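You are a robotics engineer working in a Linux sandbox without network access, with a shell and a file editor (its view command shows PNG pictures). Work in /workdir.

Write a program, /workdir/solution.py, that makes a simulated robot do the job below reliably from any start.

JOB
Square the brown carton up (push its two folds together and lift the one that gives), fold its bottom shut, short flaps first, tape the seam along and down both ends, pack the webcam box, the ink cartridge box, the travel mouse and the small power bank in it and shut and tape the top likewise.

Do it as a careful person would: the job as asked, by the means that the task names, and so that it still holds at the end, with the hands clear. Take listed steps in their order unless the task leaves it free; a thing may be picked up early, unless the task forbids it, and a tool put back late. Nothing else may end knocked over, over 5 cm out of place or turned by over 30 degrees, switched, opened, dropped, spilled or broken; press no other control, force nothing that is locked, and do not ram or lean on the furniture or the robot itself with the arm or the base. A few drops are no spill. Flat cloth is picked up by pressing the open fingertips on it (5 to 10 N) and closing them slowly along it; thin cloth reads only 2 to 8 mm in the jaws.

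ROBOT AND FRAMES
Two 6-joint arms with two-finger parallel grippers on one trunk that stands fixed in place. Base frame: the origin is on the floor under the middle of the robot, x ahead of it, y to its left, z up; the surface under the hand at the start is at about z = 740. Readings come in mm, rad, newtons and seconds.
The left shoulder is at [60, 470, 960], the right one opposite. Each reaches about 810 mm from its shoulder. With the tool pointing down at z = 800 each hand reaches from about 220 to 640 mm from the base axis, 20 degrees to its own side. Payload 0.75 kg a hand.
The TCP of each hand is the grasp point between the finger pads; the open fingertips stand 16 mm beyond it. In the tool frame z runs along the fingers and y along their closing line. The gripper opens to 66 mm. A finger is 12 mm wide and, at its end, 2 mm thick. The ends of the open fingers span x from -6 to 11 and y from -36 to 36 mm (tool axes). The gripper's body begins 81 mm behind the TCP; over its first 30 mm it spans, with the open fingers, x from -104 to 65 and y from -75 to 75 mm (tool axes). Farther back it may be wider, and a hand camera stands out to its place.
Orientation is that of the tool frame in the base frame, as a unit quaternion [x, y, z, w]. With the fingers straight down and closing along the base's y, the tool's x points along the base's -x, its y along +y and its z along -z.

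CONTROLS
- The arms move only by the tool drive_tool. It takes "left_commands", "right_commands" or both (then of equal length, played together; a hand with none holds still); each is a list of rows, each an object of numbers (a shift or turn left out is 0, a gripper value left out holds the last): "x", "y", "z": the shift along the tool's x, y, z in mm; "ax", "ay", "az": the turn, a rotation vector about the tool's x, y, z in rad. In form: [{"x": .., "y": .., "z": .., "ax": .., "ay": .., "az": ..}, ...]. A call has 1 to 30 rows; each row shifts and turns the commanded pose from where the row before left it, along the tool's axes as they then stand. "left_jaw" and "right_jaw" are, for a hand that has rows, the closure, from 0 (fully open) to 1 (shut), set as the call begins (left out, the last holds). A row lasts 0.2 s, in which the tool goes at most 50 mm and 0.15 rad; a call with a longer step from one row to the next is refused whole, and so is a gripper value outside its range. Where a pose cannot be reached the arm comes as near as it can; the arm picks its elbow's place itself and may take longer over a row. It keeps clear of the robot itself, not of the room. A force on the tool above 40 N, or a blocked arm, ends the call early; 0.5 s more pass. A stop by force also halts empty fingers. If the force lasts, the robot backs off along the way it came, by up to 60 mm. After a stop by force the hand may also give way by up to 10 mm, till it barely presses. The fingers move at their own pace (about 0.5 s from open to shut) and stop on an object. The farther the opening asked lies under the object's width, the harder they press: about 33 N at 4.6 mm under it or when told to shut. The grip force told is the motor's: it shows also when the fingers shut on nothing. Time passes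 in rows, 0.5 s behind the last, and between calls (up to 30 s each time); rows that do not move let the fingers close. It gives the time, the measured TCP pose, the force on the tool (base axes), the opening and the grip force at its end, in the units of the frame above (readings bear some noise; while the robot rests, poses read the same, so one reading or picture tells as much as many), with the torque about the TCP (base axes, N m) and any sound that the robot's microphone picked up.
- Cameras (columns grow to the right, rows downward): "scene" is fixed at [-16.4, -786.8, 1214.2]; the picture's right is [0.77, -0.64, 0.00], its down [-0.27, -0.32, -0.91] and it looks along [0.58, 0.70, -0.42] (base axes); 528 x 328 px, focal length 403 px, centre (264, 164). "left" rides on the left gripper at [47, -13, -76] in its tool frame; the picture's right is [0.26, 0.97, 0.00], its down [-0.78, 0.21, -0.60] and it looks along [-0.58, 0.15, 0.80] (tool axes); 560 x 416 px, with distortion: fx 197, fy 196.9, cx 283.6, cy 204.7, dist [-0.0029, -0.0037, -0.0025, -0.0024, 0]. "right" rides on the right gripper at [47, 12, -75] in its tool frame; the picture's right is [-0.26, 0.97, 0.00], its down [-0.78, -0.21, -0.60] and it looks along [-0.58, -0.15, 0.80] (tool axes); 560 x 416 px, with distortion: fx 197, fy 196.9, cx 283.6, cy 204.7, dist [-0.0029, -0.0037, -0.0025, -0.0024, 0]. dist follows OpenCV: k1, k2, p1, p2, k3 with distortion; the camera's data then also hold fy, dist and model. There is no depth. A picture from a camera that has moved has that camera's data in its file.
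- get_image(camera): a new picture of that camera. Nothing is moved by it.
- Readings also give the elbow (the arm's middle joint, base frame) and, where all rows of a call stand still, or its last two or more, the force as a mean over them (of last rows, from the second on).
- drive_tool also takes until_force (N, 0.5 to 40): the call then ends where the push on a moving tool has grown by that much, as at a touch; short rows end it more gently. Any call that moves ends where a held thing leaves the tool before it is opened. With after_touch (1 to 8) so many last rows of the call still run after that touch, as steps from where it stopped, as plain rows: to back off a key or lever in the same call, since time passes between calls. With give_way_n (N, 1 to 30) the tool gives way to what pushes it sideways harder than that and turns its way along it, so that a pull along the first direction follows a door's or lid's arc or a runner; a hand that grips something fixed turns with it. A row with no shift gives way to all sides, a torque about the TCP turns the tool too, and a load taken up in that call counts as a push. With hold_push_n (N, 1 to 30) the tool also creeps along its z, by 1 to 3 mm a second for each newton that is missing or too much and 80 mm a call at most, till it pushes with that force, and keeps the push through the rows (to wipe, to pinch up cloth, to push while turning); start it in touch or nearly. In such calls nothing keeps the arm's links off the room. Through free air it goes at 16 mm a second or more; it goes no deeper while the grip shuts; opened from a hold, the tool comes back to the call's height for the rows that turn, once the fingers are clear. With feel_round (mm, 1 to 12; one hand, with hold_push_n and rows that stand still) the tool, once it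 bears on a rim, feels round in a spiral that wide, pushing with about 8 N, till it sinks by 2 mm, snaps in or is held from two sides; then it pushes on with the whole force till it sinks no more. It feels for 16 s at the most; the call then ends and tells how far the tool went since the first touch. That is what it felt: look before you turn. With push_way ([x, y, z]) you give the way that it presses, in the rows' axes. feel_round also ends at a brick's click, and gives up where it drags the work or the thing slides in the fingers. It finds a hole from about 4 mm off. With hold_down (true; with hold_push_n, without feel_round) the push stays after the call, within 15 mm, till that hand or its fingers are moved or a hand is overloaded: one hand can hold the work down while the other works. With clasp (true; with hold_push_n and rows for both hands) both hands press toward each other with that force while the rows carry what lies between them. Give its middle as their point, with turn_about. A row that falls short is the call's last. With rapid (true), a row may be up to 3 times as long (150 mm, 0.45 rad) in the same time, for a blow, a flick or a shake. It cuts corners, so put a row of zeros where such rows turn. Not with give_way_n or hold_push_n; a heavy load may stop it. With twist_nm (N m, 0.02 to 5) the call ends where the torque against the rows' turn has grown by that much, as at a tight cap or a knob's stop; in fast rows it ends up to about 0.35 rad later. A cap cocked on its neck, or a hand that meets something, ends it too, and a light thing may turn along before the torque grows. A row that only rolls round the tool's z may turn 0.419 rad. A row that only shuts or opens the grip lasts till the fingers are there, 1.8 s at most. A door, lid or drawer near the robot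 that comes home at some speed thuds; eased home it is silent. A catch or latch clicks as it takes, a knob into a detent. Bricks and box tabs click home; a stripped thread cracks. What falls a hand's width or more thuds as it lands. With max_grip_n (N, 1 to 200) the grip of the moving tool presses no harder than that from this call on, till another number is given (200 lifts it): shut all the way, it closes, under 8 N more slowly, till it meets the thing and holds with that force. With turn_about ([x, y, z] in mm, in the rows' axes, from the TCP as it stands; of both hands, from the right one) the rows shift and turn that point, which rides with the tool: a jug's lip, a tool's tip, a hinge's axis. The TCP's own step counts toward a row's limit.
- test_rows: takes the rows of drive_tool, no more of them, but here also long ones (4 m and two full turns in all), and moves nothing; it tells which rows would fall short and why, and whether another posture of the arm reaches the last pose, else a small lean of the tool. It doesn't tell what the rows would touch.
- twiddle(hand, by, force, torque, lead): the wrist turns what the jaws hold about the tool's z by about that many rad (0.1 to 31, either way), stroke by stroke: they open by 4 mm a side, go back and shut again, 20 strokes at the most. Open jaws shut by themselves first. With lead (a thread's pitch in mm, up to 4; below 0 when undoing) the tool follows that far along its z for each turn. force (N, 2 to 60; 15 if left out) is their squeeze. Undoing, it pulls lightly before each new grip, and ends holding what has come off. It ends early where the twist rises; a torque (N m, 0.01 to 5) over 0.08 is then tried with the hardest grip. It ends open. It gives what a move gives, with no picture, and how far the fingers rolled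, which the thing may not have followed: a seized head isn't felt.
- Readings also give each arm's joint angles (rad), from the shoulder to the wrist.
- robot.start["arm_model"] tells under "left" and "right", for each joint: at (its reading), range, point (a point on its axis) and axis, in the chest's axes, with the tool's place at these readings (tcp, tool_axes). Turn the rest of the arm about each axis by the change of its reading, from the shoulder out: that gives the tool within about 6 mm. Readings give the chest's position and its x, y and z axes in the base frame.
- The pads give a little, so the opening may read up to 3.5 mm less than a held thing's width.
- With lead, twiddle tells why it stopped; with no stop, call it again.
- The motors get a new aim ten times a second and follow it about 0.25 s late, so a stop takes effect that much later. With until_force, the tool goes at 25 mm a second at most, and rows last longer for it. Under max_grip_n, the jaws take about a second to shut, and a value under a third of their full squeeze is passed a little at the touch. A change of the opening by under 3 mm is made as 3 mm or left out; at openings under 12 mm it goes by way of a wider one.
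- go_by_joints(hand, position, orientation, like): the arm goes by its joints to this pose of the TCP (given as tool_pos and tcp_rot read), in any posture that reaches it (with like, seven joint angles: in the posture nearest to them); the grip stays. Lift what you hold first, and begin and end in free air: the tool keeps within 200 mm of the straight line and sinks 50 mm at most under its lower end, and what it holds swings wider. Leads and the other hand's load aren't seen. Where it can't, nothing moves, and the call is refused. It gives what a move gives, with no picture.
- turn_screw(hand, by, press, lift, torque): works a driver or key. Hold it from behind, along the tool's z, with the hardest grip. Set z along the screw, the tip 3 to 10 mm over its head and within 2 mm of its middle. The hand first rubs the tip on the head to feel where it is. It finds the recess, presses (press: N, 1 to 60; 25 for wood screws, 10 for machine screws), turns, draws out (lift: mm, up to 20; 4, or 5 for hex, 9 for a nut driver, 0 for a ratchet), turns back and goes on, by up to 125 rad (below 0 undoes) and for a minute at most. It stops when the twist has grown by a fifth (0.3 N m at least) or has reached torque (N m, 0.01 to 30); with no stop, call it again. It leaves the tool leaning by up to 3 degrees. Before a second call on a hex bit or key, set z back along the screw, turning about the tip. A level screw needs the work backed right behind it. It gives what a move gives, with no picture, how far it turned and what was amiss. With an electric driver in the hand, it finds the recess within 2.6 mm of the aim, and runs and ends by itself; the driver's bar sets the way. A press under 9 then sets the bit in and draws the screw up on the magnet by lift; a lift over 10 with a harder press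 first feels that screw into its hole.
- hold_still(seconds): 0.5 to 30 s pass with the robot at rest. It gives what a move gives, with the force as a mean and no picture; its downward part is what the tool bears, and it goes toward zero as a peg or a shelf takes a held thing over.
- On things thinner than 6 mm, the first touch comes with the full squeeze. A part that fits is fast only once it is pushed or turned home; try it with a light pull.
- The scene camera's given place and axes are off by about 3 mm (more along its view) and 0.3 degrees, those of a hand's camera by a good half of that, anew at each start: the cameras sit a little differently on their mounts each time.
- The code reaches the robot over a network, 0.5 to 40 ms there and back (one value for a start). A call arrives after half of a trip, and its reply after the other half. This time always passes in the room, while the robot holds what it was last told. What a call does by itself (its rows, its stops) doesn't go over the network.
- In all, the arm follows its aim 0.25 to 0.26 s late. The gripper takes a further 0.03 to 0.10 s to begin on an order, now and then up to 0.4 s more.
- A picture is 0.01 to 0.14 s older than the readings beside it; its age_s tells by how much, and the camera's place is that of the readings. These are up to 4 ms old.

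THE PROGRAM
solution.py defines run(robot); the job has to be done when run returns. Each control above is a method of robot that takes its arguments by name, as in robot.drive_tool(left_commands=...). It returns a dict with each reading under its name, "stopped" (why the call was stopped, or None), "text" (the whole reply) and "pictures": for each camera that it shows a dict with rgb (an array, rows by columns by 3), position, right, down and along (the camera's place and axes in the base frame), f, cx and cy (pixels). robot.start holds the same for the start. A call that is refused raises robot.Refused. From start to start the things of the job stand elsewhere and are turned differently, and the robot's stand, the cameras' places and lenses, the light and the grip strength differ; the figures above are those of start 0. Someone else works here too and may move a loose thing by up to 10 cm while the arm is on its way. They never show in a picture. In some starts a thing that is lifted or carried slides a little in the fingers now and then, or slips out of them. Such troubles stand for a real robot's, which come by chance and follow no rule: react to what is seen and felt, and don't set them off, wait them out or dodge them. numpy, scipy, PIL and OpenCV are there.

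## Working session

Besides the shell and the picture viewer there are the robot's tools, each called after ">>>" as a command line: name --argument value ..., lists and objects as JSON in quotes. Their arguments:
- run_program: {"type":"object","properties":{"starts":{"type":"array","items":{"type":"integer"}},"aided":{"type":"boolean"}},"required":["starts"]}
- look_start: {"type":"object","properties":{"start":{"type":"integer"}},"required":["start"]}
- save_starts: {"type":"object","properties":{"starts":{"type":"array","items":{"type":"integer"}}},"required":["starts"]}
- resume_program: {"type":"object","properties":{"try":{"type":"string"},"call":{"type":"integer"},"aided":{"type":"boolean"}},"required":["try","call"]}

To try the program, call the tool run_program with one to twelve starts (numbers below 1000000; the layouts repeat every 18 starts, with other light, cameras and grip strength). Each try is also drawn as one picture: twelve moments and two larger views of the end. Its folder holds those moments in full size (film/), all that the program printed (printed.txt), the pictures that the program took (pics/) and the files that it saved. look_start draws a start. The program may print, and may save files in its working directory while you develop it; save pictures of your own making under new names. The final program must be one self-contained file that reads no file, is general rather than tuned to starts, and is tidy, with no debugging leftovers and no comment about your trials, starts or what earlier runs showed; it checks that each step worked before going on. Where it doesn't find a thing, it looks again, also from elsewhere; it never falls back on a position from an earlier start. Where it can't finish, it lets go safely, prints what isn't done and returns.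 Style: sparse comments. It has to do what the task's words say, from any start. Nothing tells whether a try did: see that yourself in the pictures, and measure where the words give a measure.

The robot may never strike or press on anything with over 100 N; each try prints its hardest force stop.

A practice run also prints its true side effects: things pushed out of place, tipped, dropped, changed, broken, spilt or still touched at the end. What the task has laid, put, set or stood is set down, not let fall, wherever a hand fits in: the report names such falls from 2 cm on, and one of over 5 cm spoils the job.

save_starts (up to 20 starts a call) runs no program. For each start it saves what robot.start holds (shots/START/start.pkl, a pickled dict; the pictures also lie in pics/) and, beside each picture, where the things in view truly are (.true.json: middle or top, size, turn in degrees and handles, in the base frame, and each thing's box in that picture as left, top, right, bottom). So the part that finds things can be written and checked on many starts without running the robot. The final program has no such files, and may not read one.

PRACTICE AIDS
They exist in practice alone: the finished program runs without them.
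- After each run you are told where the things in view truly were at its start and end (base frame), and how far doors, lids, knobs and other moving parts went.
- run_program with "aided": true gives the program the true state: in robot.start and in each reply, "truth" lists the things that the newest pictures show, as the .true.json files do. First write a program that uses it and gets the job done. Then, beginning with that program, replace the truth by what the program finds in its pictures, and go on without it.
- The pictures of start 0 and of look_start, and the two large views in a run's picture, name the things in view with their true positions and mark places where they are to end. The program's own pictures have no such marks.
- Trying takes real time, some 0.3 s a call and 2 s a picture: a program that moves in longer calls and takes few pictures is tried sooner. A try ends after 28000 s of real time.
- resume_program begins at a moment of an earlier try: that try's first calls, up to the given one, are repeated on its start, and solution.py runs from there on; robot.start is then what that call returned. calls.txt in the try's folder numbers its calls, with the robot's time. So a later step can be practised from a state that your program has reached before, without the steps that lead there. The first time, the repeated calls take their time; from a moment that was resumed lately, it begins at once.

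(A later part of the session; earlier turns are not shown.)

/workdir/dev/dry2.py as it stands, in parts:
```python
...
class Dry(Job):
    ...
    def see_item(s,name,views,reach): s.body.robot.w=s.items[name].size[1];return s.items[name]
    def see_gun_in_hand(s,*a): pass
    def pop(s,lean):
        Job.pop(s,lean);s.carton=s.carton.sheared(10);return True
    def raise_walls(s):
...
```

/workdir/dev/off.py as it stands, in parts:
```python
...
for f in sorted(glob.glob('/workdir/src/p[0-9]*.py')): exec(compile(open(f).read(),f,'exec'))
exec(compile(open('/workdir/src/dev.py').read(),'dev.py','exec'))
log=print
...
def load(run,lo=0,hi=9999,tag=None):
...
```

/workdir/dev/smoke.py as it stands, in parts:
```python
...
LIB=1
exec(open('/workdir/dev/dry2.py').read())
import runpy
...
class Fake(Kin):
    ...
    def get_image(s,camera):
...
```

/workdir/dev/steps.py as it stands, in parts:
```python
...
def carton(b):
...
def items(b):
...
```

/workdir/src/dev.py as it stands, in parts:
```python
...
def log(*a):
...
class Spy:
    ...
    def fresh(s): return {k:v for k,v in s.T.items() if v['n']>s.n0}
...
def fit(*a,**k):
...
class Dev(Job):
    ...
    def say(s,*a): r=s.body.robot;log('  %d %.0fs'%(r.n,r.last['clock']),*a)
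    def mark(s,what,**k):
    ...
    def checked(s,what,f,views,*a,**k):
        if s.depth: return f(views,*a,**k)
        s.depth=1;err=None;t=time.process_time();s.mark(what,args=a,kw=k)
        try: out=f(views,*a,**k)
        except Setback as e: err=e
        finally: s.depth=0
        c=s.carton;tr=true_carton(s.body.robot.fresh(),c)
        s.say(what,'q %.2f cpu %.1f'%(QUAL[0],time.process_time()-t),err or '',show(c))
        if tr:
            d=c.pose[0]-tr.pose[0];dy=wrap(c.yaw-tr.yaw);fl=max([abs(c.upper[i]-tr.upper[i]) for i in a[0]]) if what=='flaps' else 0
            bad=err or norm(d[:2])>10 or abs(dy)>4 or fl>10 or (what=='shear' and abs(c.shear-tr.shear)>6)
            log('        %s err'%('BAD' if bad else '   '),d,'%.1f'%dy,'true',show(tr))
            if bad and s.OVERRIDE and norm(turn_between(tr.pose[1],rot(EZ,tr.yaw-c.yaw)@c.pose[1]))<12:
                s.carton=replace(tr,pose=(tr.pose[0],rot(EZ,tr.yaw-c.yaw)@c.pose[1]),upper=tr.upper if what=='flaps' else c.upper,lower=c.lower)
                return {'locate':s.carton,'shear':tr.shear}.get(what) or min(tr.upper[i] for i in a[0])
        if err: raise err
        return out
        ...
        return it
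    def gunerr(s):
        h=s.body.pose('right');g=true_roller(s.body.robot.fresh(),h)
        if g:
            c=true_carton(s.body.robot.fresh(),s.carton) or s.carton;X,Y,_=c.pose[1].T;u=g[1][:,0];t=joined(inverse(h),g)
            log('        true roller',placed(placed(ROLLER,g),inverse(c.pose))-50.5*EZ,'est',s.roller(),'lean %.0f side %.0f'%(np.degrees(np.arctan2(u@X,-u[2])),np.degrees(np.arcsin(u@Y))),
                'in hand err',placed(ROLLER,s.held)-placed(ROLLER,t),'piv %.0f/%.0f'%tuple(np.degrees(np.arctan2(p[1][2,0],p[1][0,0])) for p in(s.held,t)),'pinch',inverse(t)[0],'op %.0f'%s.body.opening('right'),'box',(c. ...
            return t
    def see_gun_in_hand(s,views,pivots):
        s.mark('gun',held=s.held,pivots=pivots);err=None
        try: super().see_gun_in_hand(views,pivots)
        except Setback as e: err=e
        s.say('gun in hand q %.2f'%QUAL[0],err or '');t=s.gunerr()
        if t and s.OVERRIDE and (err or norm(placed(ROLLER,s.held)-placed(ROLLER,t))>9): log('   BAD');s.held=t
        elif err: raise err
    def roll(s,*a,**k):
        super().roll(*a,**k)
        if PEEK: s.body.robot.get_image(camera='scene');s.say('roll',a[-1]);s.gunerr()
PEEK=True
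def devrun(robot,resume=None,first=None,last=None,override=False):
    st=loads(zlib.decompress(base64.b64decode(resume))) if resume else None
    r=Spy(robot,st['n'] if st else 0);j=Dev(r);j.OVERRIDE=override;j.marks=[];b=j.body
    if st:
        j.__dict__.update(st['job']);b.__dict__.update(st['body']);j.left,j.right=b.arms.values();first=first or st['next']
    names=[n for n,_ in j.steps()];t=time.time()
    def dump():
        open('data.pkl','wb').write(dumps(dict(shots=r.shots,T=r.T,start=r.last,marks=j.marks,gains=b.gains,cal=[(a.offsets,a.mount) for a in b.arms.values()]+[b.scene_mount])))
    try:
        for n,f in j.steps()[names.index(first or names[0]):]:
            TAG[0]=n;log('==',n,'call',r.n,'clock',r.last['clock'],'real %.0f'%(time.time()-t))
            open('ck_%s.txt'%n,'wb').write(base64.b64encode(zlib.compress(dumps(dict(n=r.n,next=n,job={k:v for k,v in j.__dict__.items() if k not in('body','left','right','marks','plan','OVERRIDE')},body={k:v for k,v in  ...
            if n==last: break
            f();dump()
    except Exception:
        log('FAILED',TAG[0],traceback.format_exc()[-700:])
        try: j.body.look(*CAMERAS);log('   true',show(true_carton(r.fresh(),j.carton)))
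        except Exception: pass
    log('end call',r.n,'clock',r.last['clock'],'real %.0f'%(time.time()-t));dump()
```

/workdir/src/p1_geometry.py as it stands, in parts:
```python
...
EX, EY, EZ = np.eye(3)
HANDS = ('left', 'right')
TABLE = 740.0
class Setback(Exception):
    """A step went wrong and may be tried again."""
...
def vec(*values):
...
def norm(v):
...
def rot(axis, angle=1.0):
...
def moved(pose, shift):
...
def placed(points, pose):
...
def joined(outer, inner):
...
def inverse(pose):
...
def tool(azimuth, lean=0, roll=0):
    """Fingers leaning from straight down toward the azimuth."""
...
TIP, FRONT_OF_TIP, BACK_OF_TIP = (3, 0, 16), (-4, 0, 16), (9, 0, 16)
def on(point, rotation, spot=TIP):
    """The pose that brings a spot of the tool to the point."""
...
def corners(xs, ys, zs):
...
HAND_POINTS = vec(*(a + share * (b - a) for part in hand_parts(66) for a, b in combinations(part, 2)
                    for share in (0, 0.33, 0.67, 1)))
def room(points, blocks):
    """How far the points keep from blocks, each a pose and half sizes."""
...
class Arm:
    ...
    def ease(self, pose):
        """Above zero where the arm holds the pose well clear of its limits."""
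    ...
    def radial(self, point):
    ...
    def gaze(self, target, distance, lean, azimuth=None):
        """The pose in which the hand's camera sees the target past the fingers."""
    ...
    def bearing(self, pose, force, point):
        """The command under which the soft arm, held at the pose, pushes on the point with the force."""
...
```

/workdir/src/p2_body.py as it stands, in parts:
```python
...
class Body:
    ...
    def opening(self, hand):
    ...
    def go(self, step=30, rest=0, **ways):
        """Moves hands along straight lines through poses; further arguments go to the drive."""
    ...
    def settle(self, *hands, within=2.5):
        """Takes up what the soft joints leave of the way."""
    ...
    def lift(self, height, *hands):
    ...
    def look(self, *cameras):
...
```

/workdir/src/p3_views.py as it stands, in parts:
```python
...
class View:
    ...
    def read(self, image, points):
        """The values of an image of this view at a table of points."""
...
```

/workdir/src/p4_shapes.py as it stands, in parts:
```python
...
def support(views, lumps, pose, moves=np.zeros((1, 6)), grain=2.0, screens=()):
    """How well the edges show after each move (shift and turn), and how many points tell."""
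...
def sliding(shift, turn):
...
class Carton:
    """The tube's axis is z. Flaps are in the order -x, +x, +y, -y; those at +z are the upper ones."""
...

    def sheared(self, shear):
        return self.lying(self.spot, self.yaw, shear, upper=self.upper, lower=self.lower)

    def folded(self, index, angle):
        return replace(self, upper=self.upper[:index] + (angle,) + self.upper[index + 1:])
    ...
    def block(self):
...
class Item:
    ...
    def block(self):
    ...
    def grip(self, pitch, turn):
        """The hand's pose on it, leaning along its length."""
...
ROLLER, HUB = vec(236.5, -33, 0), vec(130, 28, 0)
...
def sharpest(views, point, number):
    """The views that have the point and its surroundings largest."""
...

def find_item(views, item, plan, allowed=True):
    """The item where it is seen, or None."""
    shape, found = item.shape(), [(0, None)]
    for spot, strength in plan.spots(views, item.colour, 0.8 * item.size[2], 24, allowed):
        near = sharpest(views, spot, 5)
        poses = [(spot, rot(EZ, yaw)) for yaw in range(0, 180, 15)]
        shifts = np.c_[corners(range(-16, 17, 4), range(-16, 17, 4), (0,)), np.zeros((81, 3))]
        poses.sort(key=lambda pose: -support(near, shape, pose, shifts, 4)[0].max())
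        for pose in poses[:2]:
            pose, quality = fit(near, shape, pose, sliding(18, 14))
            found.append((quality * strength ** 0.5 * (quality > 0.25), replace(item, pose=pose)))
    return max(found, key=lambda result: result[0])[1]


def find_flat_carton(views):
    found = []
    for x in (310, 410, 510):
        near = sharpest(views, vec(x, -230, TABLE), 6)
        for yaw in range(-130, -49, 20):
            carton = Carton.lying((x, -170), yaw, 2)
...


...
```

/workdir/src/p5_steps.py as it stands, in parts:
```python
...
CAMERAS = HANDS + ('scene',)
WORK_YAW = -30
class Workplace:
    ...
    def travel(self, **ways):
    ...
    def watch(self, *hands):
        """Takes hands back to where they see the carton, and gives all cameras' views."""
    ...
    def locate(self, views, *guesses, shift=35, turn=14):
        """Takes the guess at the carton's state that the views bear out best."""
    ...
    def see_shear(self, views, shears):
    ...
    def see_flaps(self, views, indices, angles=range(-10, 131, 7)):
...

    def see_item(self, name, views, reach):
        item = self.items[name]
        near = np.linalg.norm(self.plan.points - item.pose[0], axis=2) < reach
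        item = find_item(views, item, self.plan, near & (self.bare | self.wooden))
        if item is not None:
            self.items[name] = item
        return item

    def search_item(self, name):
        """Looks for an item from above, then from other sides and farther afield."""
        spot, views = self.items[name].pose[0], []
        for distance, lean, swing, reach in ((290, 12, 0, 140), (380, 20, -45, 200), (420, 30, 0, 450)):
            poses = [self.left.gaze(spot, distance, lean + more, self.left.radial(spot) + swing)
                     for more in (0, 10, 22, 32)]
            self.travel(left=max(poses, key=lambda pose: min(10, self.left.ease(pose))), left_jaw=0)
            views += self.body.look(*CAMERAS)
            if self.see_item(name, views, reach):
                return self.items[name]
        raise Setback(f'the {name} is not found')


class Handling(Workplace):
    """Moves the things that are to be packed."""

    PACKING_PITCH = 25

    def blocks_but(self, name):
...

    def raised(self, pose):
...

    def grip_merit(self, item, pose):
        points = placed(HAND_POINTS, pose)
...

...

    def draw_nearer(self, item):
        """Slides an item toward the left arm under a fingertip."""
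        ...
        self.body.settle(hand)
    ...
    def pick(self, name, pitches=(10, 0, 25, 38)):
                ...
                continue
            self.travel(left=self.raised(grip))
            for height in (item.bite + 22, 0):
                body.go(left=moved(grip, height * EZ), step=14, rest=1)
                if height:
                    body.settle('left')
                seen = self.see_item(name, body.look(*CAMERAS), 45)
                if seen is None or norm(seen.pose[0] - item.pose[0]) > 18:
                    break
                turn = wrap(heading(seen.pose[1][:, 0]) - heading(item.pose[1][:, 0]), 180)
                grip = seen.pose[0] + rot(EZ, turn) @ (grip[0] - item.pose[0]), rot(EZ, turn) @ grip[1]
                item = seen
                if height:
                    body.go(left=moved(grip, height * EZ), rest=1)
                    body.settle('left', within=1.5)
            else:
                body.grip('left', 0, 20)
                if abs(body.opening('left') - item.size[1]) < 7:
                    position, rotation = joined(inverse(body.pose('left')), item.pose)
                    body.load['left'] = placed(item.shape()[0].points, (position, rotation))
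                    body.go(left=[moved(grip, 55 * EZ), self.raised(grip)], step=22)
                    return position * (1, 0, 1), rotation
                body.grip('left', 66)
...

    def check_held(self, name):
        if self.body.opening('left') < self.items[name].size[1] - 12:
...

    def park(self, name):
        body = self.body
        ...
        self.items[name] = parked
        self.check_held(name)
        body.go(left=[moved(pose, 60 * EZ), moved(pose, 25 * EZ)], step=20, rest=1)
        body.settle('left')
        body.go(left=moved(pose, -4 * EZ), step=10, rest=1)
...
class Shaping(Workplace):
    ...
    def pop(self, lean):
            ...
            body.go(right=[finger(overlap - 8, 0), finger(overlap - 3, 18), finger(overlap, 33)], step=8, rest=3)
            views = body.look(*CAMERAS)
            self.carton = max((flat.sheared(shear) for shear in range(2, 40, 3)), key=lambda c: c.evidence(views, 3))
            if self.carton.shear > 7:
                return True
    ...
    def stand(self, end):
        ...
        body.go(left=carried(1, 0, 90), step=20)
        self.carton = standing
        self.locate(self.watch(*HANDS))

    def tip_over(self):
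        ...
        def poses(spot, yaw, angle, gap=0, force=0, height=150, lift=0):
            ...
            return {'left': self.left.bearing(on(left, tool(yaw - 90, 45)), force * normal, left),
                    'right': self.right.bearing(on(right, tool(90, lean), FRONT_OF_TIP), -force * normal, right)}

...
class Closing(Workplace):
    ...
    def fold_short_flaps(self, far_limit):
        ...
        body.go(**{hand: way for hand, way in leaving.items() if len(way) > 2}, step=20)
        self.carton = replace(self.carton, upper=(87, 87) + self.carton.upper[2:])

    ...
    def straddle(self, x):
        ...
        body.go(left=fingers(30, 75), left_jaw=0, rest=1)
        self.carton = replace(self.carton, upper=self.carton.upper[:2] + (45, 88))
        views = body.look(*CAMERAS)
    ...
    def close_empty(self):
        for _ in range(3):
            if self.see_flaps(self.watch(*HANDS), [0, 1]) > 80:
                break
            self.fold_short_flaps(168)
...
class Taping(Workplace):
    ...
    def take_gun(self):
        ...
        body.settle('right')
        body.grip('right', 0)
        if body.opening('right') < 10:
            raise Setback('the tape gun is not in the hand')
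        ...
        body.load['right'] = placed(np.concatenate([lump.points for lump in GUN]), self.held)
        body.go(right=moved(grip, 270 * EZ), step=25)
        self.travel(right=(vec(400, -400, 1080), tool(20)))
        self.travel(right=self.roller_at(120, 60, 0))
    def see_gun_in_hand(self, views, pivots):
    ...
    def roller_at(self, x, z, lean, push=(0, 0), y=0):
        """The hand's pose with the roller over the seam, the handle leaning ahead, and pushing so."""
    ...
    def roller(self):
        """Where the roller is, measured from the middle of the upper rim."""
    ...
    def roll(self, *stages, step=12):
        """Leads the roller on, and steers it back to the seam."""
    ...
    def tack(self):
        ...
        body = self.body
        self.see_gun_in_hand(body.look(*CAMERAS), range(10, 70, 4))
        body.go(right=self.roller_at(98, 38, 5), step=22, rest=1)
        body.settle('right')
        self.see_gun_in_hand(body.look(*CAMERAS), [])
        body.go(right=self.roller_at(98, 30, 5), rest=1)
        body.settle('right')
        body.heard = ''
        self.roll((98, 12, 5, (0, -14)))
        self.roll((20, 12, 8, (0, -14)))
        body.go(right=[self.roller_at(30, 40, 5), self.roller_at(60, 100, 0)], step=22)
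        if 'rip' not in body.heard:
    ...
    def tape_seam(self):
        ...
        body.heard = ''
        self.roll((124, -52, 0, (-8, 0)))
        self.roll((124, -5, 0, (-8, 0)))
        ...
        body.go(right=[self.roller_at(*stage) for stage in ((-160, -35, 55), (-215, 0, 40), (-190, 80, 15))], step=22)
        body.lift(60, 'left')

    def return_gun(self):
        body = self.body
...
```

View /workdir/v/a.png

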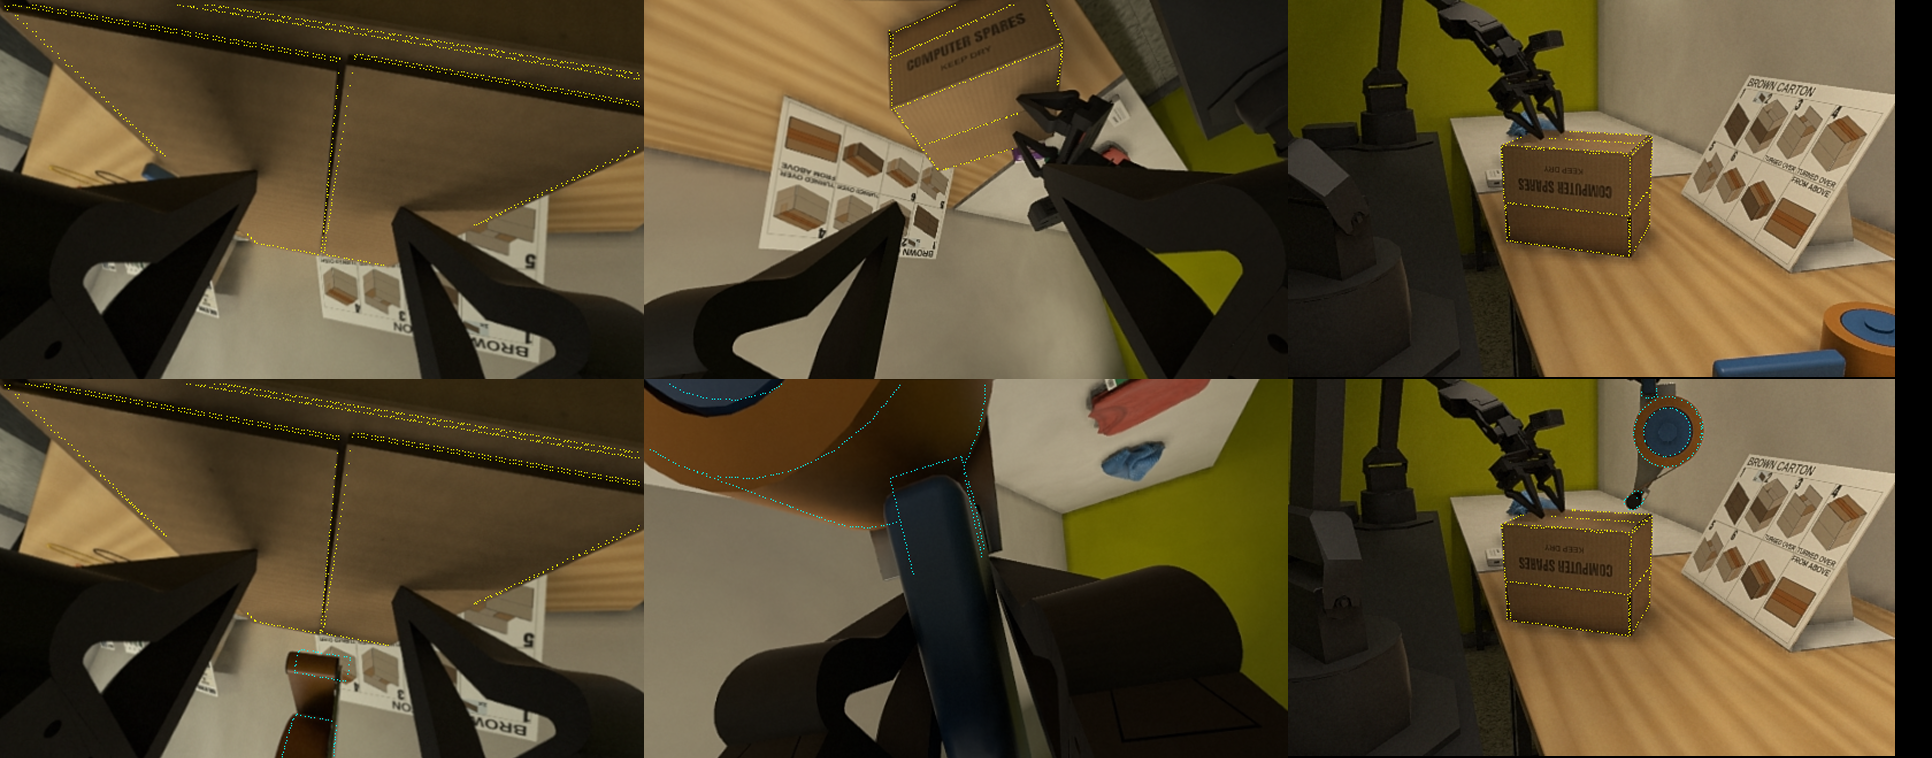

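```bash
cd /workdir; export OMP_NUM_THREADS=1 OPENBLAS_NUM_THREADS=1
python - <<'E'
s=open('src/p4_shapes.py').read()
s=s.replace("""    def sheared(self, shear):
        return""","""    def sheared(self, shear):
        if self.pose[1][2, 2] > 0.5:
            return replace(self, shear=shear)
        return""")
old=s[s.index("def find_item("):s.index("def find_flat_carton(")]
new='''def find_item(views, item, plan, allowed, sure=0.25):
    """The item where its colour and its edges are seen, or None."""
    shape, found = item.shape(), [(0, None)]
    for spot, strength in plan.spots(views, item.colour, 0.8 * item.size[2], 24, allowed):
        near = sharpest(views, spot, 5)
        poses = [(spot, rot(EZ, yaw)) for yaw in range(0, 180, 15)]
        shifts = np.c_[corners(range(-16, 17, 4), range(-16, 17, 4), (0,)), np.zeros((81, 3))]
        poses.sort(key=lambda pose: -support(near, shape, pose, shifts, 4)[0].max())
        for pose in poses[:2]:
            pose, quality = fit(near, shape, pose, sliding(18, 14))
            found.append((quality * strength ** 0.5 * (quality > sure), replace(item, pose=pose)))
    return max(found, key=lambda result: result[0])[1]


def find_outline(views, item, plan, allowed):
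    """The item by its edges alone, for white on white."""
    shape, spots, guesses = item.shape(), plan.points[allowed], []
    tiles = np.round(spots[:, :2] / 100)
    for tile in np.unique(tiles, axis=0):
        inside = spots[(tiles == tile).all(axis=1)]
        middle = inside.mean(axis=0)
        for yaw in range(0, 180, 9):
            scores = support(views, shape, (middle, rot(EZ, yaw)), np.c_[inside - middle, 0 * inside], 3)[0]
            guesses.append((scores.max(), (inside[scores.argmax()], rot(EZ, yaw))))
    guesses.sort(key=lambda guess: -guess[0])
    pose, quality = max((fit(views, shape, pose, sliding(8, 7)) for _, pose in guesses[:8]), key=lambda found: found[1])
    return replace(item, pose=pose) if quality > 0.44 else None


'''
s=s.replace(old,new)
open('src/p4_shapes.py','w').write(s)

s=open('src/p5_steps.py').read()
old=s[s.index("    def see_item("):s.index("class Handling")]
new='''    def see_item(self, name, views, reach):
        item = self.items[name]
        pose, quality = fit(views, item.shape(), item.pose, sliding(20, 15))
        near = (np.linalg.norm(self.plan.points - item.pose[0], axis=2) < reach) & (self.bare | self.wooden)
        seen = replace(item, pose=pose) if quality > 0.5 else find_item(views, item, self.plan, near, 0.42)
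        if seen is None and item.colour == 'white':
            seen = find_outline(views, item, self.plan, near)
        self.items[name] = seen or item
        return seen

    def search_item(self, name):
        """Looks for an item from above, then from other sides and farther afield."""
        spot, views = self.items[name].pose[0], []
        for distance, lean, swing, reach in ((280, 12, 0, 140), (330, 15, -45, 180), (420, 25, 0, 450)):
            poses = [self.left.gaze(spot, distance, lean + more, self.left.radial(spot) + swing)
                     for more in (0, 10, 22, 32)]
            self.travel(left=max(poses, key=lambda pose: min(10, self.left.ease(pose))), left_jaw=0)
            views += self.body.look('left')
            if self.see_item(name, views, reach):
                return self.items[name]
        raise Setback(f'the {name} is not found')


'''
s=s.replace(old,new)
old=s[s.index("    def grip_merit("):s.index("    def draw_nearer(")]
new='''    def grip_merit(self, item, pose, carton=None):
        points = placed(HAND_POINTS, pose)
        return min(self.left.ease(pose), self.left.ease(self.raised(pose)), 4 * room(points, self.blocks_but(item.name)),
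                   2 * (room(points, [(carton or self.carton).block()]) - 5), 40)

    def best_grip(self, item, pitches=(10, 0, 25, 38), carton=None):
        grips = [item.grip(pitch, turn) for pitch in pitches for turn in (0, 180)]
        return max(((self.grip_merit(item, grip, carton), grip) for grip in grips), key=lambda option: option[0])

    def is_parked(self, item, margin=0):
        """Out of the way of the work on the carton, and where it can be taken for packing."""
        outline = placed(corners(*((-size / 2, size / 2) for size in item.size)), item.pose)
        limit = np.interp(np.abs(outline[:, 0] - self.station[0]), (100, 150, 190), (235, 170, 90))
        standing = Carton.standing(self.station + 30 * EY, WORK_YAW, True)
        return ((outline[:, 1] > limit + margin).all()
                and self.best_grip(item, [self.PACKING_PITCH], standing)[0] > 3 + margin)

    def parking_for(self, item):
        """Free places for the item, the handiest first."""
        bare = cv2.distanceTransform(self.bare.astype(np.uint8), cv2.DIST_L2, 5) * self.plan.CELL
        spots = self.plan.points[::4, ::4][bare[::4, ::4] > item.size[1] / 2 + 4]
        spots = spots[(spots[:, 1] > 120) & (np.linalg.norm(spots - self.left.shoulder, axis=1) < 700)]
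        on_white = spots[:, 1] > self.plan.y[self.wooden.any(axis=0)][-1]
        costs = np.linalg.norm(spots - vec(430, 270, TABLE), axis=1) + 250 * on_white * (item.colour == 'white')
        for spot in spots[np.argsort(costs)]:
            for yaw in (-90, -65, -40, -115, 0):
                parked = replace(item, pose=(spot, rot(EZ, yaw)))
                ends = placed(corners((-1, -0.5, 0, 0.5, 1), (-1, 0, 1), (0,)) * item.size / 2, parked.pose)
                cells = np.round((ends[:, :2] - (self.plan.x[0], self.plan.y[0])) / self.plan.CELL).astype(int)
                if ((cells < bare.shape).all() and bare[cells[:, 0], cells[:, 1]].min() > 6
                        and room(ends + 10 * EZ, self.blocks_but(item.name)) > 42 and self.is_parked(parked, 13)):
                    yield parked

'''
s=s.replace(old,new)
old=s[s.index("            self.travel(left=self.raised(grip))\n"):s.index("    def check_held(")]
new='''            self.travel(left=self.raised(grip))
            above = moved(grip, (item.bite + 24) * EZ)
            body.go(left=above, step=20, rest=1)
            body.settle('left', within=1.5)
            if self.still_there(item, body.look('left')):
                body.go(left=grip, step=14, rest=1)
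                body.grip('left', 0, 20)
                if abs(body.opening('left') - item.size[1]) < 7:
                    position, rotation = joined(inverse(body.pose('left')), item.pose)
                    body.load['left'] = placed(item.shape()[0].points, (position, rotation))
                    body.go(left=[above, self.raised(grip)], step=22)
                    return position * (1, 0, 1), rotation
                body.grip('left', 66)
            body.go(left=[above, self.raised(grip)], step=22)
        raise Setback(f'the {name} could not be gripped')

    def still_there(self, item, views):
        pose, quality = fit(views, item.shape(), item.pose, sliding(12, 8))
        return quality > 0.58 and abs((pose[0] - item.pose[0]) @ item.pose[1][:, 1]) < 7

'''
s=s.replace(old,new)
s=s.replace("""        self.check_held(name)
        down = pose(""","""        self.check_held(name)
        held = self.see_in_hand(name, body.look(*CAMERAS), held)
        down = pose(""")
s=s.replace("""    def park(self, name):""","""    def see_in_hand(self, name, views, held):
        return held

    def park(self, name):""")
# standing shear
s=s.replace("""        self.carton = standing
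        self.locate(self.watch(*HANDS))
""","""        self.carton = standing
""")
s=s.replace("""            if self.see_flaps(self.watch(*HANDS), [0, 1]) > 80:
                break""","""            views = self.watch(*HANDS)
            self.see_shear(views, range(75, 106, 6))
            if self.see_flaps(views, [0, 1]) > 80:
                break""")
s=s.replace("self.carton = replace(self.carton, upper=self.carton.upper[:2] + (45, 88))","self.carton = replace(self.carton, shear=90, upper=(90, 90, 45, 88))")
s=s.replace("self.carton = replace(self.carton, upper=(87, 87) + self.carton.upper[2:])","self.carton = replace(self.carton, upper=(90, 90) + self.carton.upper[2:])")
s=s.replace("self.right.bearing(on(right, tool(90, lean), FRONT_OF_TIP)","self.right.bearing(on(right, tool(min(90, 120 + yaw), lean), FRONT_OF_TIP)")
# gun
s=s.replace("""        body.grip('right', 0)
        if body.opening('right') < 10:""","""        body.grip('right', 0, 16)
        if body.opening('right') < 10:""")
s=s.replace("""        body.go(right=moved(grip, 270 * EZ), step=25)
""","""        body.go(right=moved(grip, 250 * EZ), step=20, rest=4)
        body.grip('right', 0)
""")
old=s[s.index("        self.roll((124, -52, 0, (-8, 0)))"):s.index("        body.lift(60, 'left')\n\n    def return_gun")]
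new='''        self.roll((124, -55, 0, (-8, 0)))
        self.roll((124, 5, 0, (-8, 0)))
        self.roll((126, 38, 0), (106, 34, -2))
        self.roll((102, 12, -2, (0, -15)))
        for x in (35, -35, -100):
            self.roll((x, 12, -2, (0, -15)))
        self.roll((max(-135, -203 - self.roller()[0]), 12, 0, (0, -15)))
        self.roll((-135, 26, 10), (-140, 18, 45), (-142, -8, 70))
        for z in (-14, -36, -60):
            self.roll((-124, z, 70, (10, 0)))
        body.go(right=[self.roller_at(*stage) for stage in ((-160, -40, 60), (-215, 0, 40), (-190, 80, 15))], step=22)
'''
s=s.replace(old,new)
s=s.replace("""        self.roll((98, 12, 5, (0, -14)))
        self.roll((20, 12, 8, (0, -14)))""","""        self.roll((98, 12, 0, (0, -14)))
        self.roll((20, 12, 0, (0, -14)))""")
s=s.replace("self.roller_at(98, 38, 5)","self.roller_at(98, 38, 0)").replace("self.roller_at(98, 30, 5)","self.roller_at(98, 30, 0)").replace("self.roller_at(30, 40, 5)","self.roller_at(30, 40, 0)")
open('src/p5_steps.py','w').write(s)
s=open('src/dev.py').read()
s=s.replace("""        if t and s.OVERRIDE and (err or norm(placed(ROLLER,s.held)-placed(ROLLER,t))>9): log('   BAD');s.held=t
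        elif err: raise err""","        if err: raise err")
s=s.replace("    def gunerr(s):","""    def still_there(s,item,views):
        s.mark('still',item=item);ok=super().still_there(item,views);tr=s.body.robot.fresh().get(item.name)
        s.say('still',ok,'q %.2f'%QUAL[0],tr and (item.pose[0]-tr['centre'])[:2]);return ok
    def see_in_hand(s,name,views,held):
        s.mark('inhand',item=s.items[name],held=held);return super().see_in_hand(name,views,held)
    def gunerr(s):""")
s=s.replace("'in hand err',placed(ROLLER,s.held)-placed(ROLLER,t),","'swing %.0f'%(placed(ROLLER,s.held)-placed(ROLLER,t))[1],").replace("'pinch',inverse(t)[0],","")
s=s.replace("if PEEK: s.body.robot.get_image(camera='scene');","if PEEK: s.body.look('left','scene');s.mark('roll',held=s.held);")
open('src/dev.py','w').write(s)
s=open('dev/dry2.py').read()
s=s.replace("    def see_gun_in_hand(s,*a): pass","    def see_gun_in_hand(s,*a): pass\n    def still_there(s,*a): return True\n    def see_in_hand(s,n,v,held): return held")
open('dev/dry2.py','w').write(s)
E
rm v/stock*; (python dev/dry2.py clear 0 1 2 3 4 5 6 7 8 > v/o1.txt &  python dev/dry2.py clear 9 10 11 12 13 14 15 16 17 > v/o2.txt; wait); cat v/o1.txt v/o2.txt | cut -c1-150 | sed 's/| r.*//'
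```

```text
start 0
clear             t  97 gap 999 l q2<57 q3<131 q4 -11..51 q5>23 q6 -117..130 str 558 low -1 jump 9 
     [('ink', [604.0, 155.0], 147), ('web', [332.0, 300.0], -90), ('tra', [524.0, 300.0], -90), ('sma', [428.0, 300.0], -90)]
start 1
clear             t 111 gap 999 l q2<59 q3<136 q4 -40..52 q5>25 q6 -152..111 str 561 low -1 jump 9 
     [('ink', [428.0, 268.0], 0), ('web', [572.0, 156.0], -65), ('tra', [316.0, 332.0], -115), ('sma', [540.0, 300.0], -90)]
start 2
clear             t 103 gap 999 l q2<64 q3<139 q4 -66..68 q5>20 q6 -148..122 str 571 low -2 jump 9 
     [('ink', [524.0, 348.0], -90), ('web', [332.0, 348.0], -90), ('tra', [428.0, 348.0], -90), ('sma', [556.0, 236.0], 0)]
start 3
clear             t 155 gap   6 l q2<56 q3<136 q4 -20..33 q5>27 q6 -97..116 str 565 low 1 jump 8 
     [('ink', [524.0, 268.0], -65), ('web', [620.0, 268.0], -65), ('tra', [348.0, 460.0], -90), ('sma', [396.0, 316.0], -65)]
start 4
clear             t 102 gap 999 l q2<64 q3<140 q4 -41..72 q5>28 q6 -154..125 str 571 low -1 jump 9 
     [('ink', [428.0, 348.0], -90), ('web', [524.0, 348.0], -90), ('tra', [332.0, 348.0], -90), ('sma', [556.0, 236.0], 0)]
start 5
clear             t 107 gap 999 l q2<50 q3<125 q4 -14..11 q5>27 q6 -72..139 str 532 low 2 jump 8 
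     [('ink', [428.0, 268.0], 0), ('web', [428.0, 396.0], -90), ('tra', [524.0, 396.0], -90), ('sma', [540.0, 252.0], -90)]
start 6
clear             t  92 gap 999 l q2<55 q3<138 q4 -18..10 q5>23 q6 -13..122 str 555 low 1 jump 9 
     [('ink', [584.0, 160.0], 165), ('web', [284.0, 284.0], 0), ('tra', [428.0, 396.0], -90), ('sma', [508.0, 284.0], 0)]
start 7
clear             t 107 gap 999 l q2<50 q3<131 q4 -15..32 q5>27 q6 -104..138 str 563 low 1 jump 9 
     [('ink', [332.0, 300.0], -90), ('web', [524.0, 268.0], -90), ('tra', [428.0, 444.0], -90), ('sma', [428.0, 300.0], -90)]
start 8
clear             t  83 gap 999 l q2<55 q3<131 q4 -13..33 q5>27 q6 -97..137 str 560 low -1 jump 9 
     [('ink', [428.0, 300.0], -90), ('web', [624.0, 340.0], 90), ('tra', [332.0, 300.0], -90), ('sma', [524.0, 268.0], -90)]
start 9
clear             t 110 gap 999 l q2<56 q3<135 q4 -27..32 q5>29 q6 -106..132 str 564 low 2 jump 9 
     [('ink', [428.0, 348.0], -90), ('web', [524.0, 364.0], -90), ('tra', [332.0, 348.0], -90), ('sma', [540.0, 220.0], -40)]
start 10
clear             t 102 gap 999 l q2<64 q3<140 q4 -46..64 q5>27 q6 -155..98 str 571 low -2 jump 9 
     [('ink', [428.0, 268.0], 0), ('web', [556.0, 268.0], -90), ('tra', [428.0, 396.0], -90), ('sma', [332.0, 396.0], -90)]
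start 11
clear             t 115 gap 999 l q2<61 q3<138 q4 -43..75 q5>23 q6 -145..137 str 577 low 1 jump 9 
     [('ink', [332.0, 300.0], -90), ('web', [428.0, 300.0], -90), ('tra', [524.0, 300.0], -90), ('sma', [588.0, 188.0], 0)]
start 12
clear             t  78 gap 999 l q2<51 q3<131 q4 -37..40 q5>20 q6 -122..129 str 526 low 0 jump 9 
     [('ink', [316.0, 268.0], 0), ('web', [524.0, 396.0], -90), ('tra', [428.0, 396.0], -90), ('sma', [532.0, 236.0], 105)]
start 13
clear             t  78 gap 999 l q2<57 q3<147 q4 -34..85 q5>26 q6 -154..131 str 554 low 0 jump 9 
     [('ink', [504.0, 260.0], 0), ('web', [284.0, 300.0], -90), ('tra', [428.0, 444.0], -90), ('sma', [380.0, 300.0], -90)]
start 14
clear             t 117 gap 999 l q2<62 q3<136 q4 -44..39 q5>16 q6 -134..101 str 577 low 0 jump 9 
     [('ink', [428.0, 268.0], 0), ('web', [316.0, 332.0], -115), ('tra', [540.0, 332.0], -65), ('sma', [588.0, 188.0], 0)]
start 15
clear             t  80 gap 999 l q2<59 q3<122 q4 -40..47 q5>29 q6 -138..125 str 563 low 1 jump 9 
     [('ink', [428.0, 444.0], -90), ('web', [308.0, 284.0], 15), ('tra', [444.0, 300.0], -90), ('sma', [540.0, 268.0], -90)]
start 16
clear             t 102 gap 999 l q2<58 q3<139 q4 -43..68 q5>28 q6 -148..90 str 558 low 1 jump 9 
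     [('ink', [428.0, 348.0], -90), ('web', [332.0, 348.0], -90), ('tra', [524.0, 348.0], -90), ('sma', [556.0, 236.0], 0)]
start 17
clear             t  73 gap 999 l q2<55 q3<132 q4 -45..51 q5>16 q6 -126..73 str 534 low -2 jump 9 
     [('ink', [492.0, 264.0], 120), ('web', [540.0, 364.0], -65), ('tra', [364.0, 348.0], -90), ('sma', [588.0, 156.0], -40)]
```

```bash
cd /workdir; export OMP_NUM_THREADS=1 OPENBLAS_NUM_THREADS=1; python - <<'E'
s=open('src/dev.py').read()
s=s.replace("if resume else None","if resume and robot.start['clock']>1 else None")
s=s.replace("first=first or st['next']","first=first or st['next']\n        if first=='seal': j.carton=replace(j.carton,shear=90)\n    else: first=None")
open('src/dev.py','w').write(s)
s=open('src/p5_steps.py').read()
s=s.replace("""        self.see_gun_in_hand(body.look(*CAMERAS), range(10, 70, 4))""","""        views = body.look(*CAMERAS)
        self.locate(views, shift=8, turn=5)
        self.see_gun_in_hand(views, range(10, 70, 4))""")
open('src/p5_steps.py','w').write(s)
E
python dev/dry2.py seal2 17 | cut -c1-170 | grep -A30 take_gun | head -8;  python src/mk.py 059_start17 seal ov; python dev/smoke.py | tail -8
```

```text
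 take_gun         t 230 gap 999 r q2<28 q3<116 q4 0..20 q5>36 q6 -28..156 str 574 low 1 jump 7
 tack             t 237 gap  42 r q2<21 q3<80 q4 14..23 q5>48 q6 -34..-19 str 585 low 338 jump 8
 hold_beside_seam t 243 gap  76 l q2<34 q3<90 q4 -25..40 q5>37 q6 12..43 str 533 low 139 jump 9
 tape_seam        t 277 gap  55 l q2<33 q3<75 q4 36..39 q5>57 q6 15..19 str 527 low 159 jump 3 | r q2<49 q3<85 q4 -80..27 q5>44 q6 -41..39 str 582 low 164 jump 6
seal              t 307 gap  22 l q2<26 q3<94 q4 2..33 q5>62 q6 -3..17 str 521 low 220 jump 5 | r q2<28 q3<116 q4 -25..8 q5>36 q6 -10..159 str 567 low 1 jump 6
tip               t 330 gap  99 l q2<44 q3<99 q4 1..59 q5>40 q6 -101..-2 str 553 low 137 jump 8 | r q2<45 q3<129 q4 3..104 q5>43 q6 -163..-6 str 404 low 2 jump 9
stand2            t 348 gap 149 l q2<43 q3<117 q4 -27..152 q5>8 q6 -77..59 str 552 low 121 jump 11
 stow             t 377 gap 149 l q2<51 q3<113 q4 -23..34 q5>29 q6 -91..46 str 570 low 26 jump 8
['== seal call 333 clock 419.0 real 603\n']
    held = self.pick(name)
  File "/workdir/solution.py", line 1022, in pick
    raise Setback(f'the {name} could not be gripped')
<run_path>.Setback: the travel mouse could not be gripped

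   true [ 445.1 -229.5  746.2] yaw -78.0 tilt 1 sh 2 up [0, 0, 0, 0] lo [0, 0, 0, 0]
end call 85 clock 30.1 real 47
```

>>> resume_program --try "059_start17" --call 333 --aided true

```text
start 17: the program ran to its end; ended at 509 s after 83 calls; force stops 0; side effects: spares carton back bottom is still touched; spares gun is still touched; picture: runs/060_start17/film.png
truly, at the start (base frame, mm): brown carton middle [430.0, -156.0, 742.0], turned -78.0 degrees; webcam box middle [330.0, 61.0, 765.0], turned -174.0 degrees; brown carton inside top [386.0, -165.0, 818.0], turned -78.0 degrees; ink cartridge box middle [507.0, 255.0, 764.0], turned 125.0 degrees; travel mouse middle [452.0, 78.0, 756.0], turned -115.0 degrees; small power bank middle [588.0, 127.0, 751.0], turned 7.0 degrees; brown carton left wall middle [422.0, -122.0, 748.0], turned to 2.0 degrees (shut 90.0, open 0.0); brown carton left bottom flap middle [339.0, -139.0, 748.0], turned to 0.0 degrees (shut 90.0, open 0.0); brown carton back bottom flap middle [374.0, -321.0, 751.0], turned to 0.0 degrees (shut 90.0, open 0.0); brown carton front bottom flap middle [343.0, -175.0, 742.0], turned to 0.0 degrees (shut 90.0, open 0.0); brown carton back wall middle [461.0, -303.0, 751.0], turned to 178.0 degrees (shut 90.0, open 0.0); brown carton left top flap middle [505.0, -104.0, 748.0], turned to 0.0 degrees (shut 90.0, open 0.0); brown carton right bottom flap middle [385.0, -355.0, 744.0], turned to -0.0 degrees (shut 90.0, open 0.0); brown carton right wall middle [468.0, -337.0, 744.0], turned to 2.0 degrees (shut 90.0, open 0.0); brown carton front top flap middle [517.0, -138.0, 742.0], turned to 0.0 degrees (shut 90.0, open 0.0); brown carton back top flap middle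 [548.0, -284.0, 751.0], turned to 0.0 degrees (shut 90.0, open 0.0)
truly, at the end (base frame, mm): brown carton middle [371.0, -119.0, 866.0], turned -32.0 degrees; webcam box middle [492.0, 398.0, 765.0], turned 91.0 degrees; brown carton inside top [411.0, -54.0, 911.0], turned -32.0 degrees; ink cartridge box middle [507.0, 255.0, 764.0], turned 125.0 degrees; travel mouse middle [396.0, 348.0, 756.0], turned 4.0 degrees; small power bank middle [300.0, 357.0, 751.0], turned -93.0 degrees; brown carton back bottom flap middle [431.0, -21.0, 917.0], turned to 90.3 degrees (shut 90.0, open 0.0); brown carton back wall middle [452.0, 12.0, 866.0], turned to 89.8 degrees (shut 90.0, open 0.0); blue tape gun middle [168.0, 96.0, 1045.0], turned -55.0 degrees; brown carton right bottom flap middle [473.0, -93.0, 913.0], turned to 90.0 degrees (shut 90.0, open 0.0); brown carton front bottom flap middle [391.0, -87.0, 917.0], turned to 90.2 degrees (shut 90.0, open 0.0); brown carton right wall middle [506.0, -113.0, 866.0], turned to 90.2 degrees (shut 90.0, open 0.0); brown carton left wall middle [316.0, 6.0, 866.0], turned to 90.2 degrees (shut 90.0, open 0.0); brown carton back top flap middle [452.0, 11.0, 778.0], turned to 0.2 degrees (shut 90.0, open 0.0); brown carton right top flap middle [506.0, -113.0, 782.0], turned to -0.0 degrees (shut 90.0, open 0.0); brown carton left top flap middle [316.0, 6.0, 782.0], turned to 0.0 degrees (shut 90.0, open 0.0)
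truly, parts that move: brown carton left wall turns from 90 (shut) to 0 (open) degrees: 2 at the start, 2 to 135 on the way, 90.2 at the end; brown carton left bottom flap turns from 90 (shut) to 0 (open) degrees: 0 at the start, 0 to 151 on the way, 90 at the end; brown carton back bottom flap turns from 90 (shut) to 0 (open) degrees: 0 at the start, -11.4 to 90.5 on the way, 90.3 at the end; brown carton front bottom flap turns from 90 (shut) to 0 (open) degrees: 0 at the start, -7 to 90.5 on the way, 90.2 at the end; brown carton back wall turns from 90 (shut) to 0 (open) degrees: 178 at the start, 45 to 178 on the way, 89.8 at the end; brown carton left top flap turns from 90 (shut) to 0 (open) degrees: 0 at the start, 0 to 0 on the way, 0 at the end; brown carton right bottom flap turns from 90 (shut) to 0 (open) degrees: -0 at the start, -0 to 150.8 on the way, 90 at the end; brown carton right wall turns from 90 (shut) to 0 (open) degrees: 2 at the start, 2 to 135 on the way, 90.2 at the end
```

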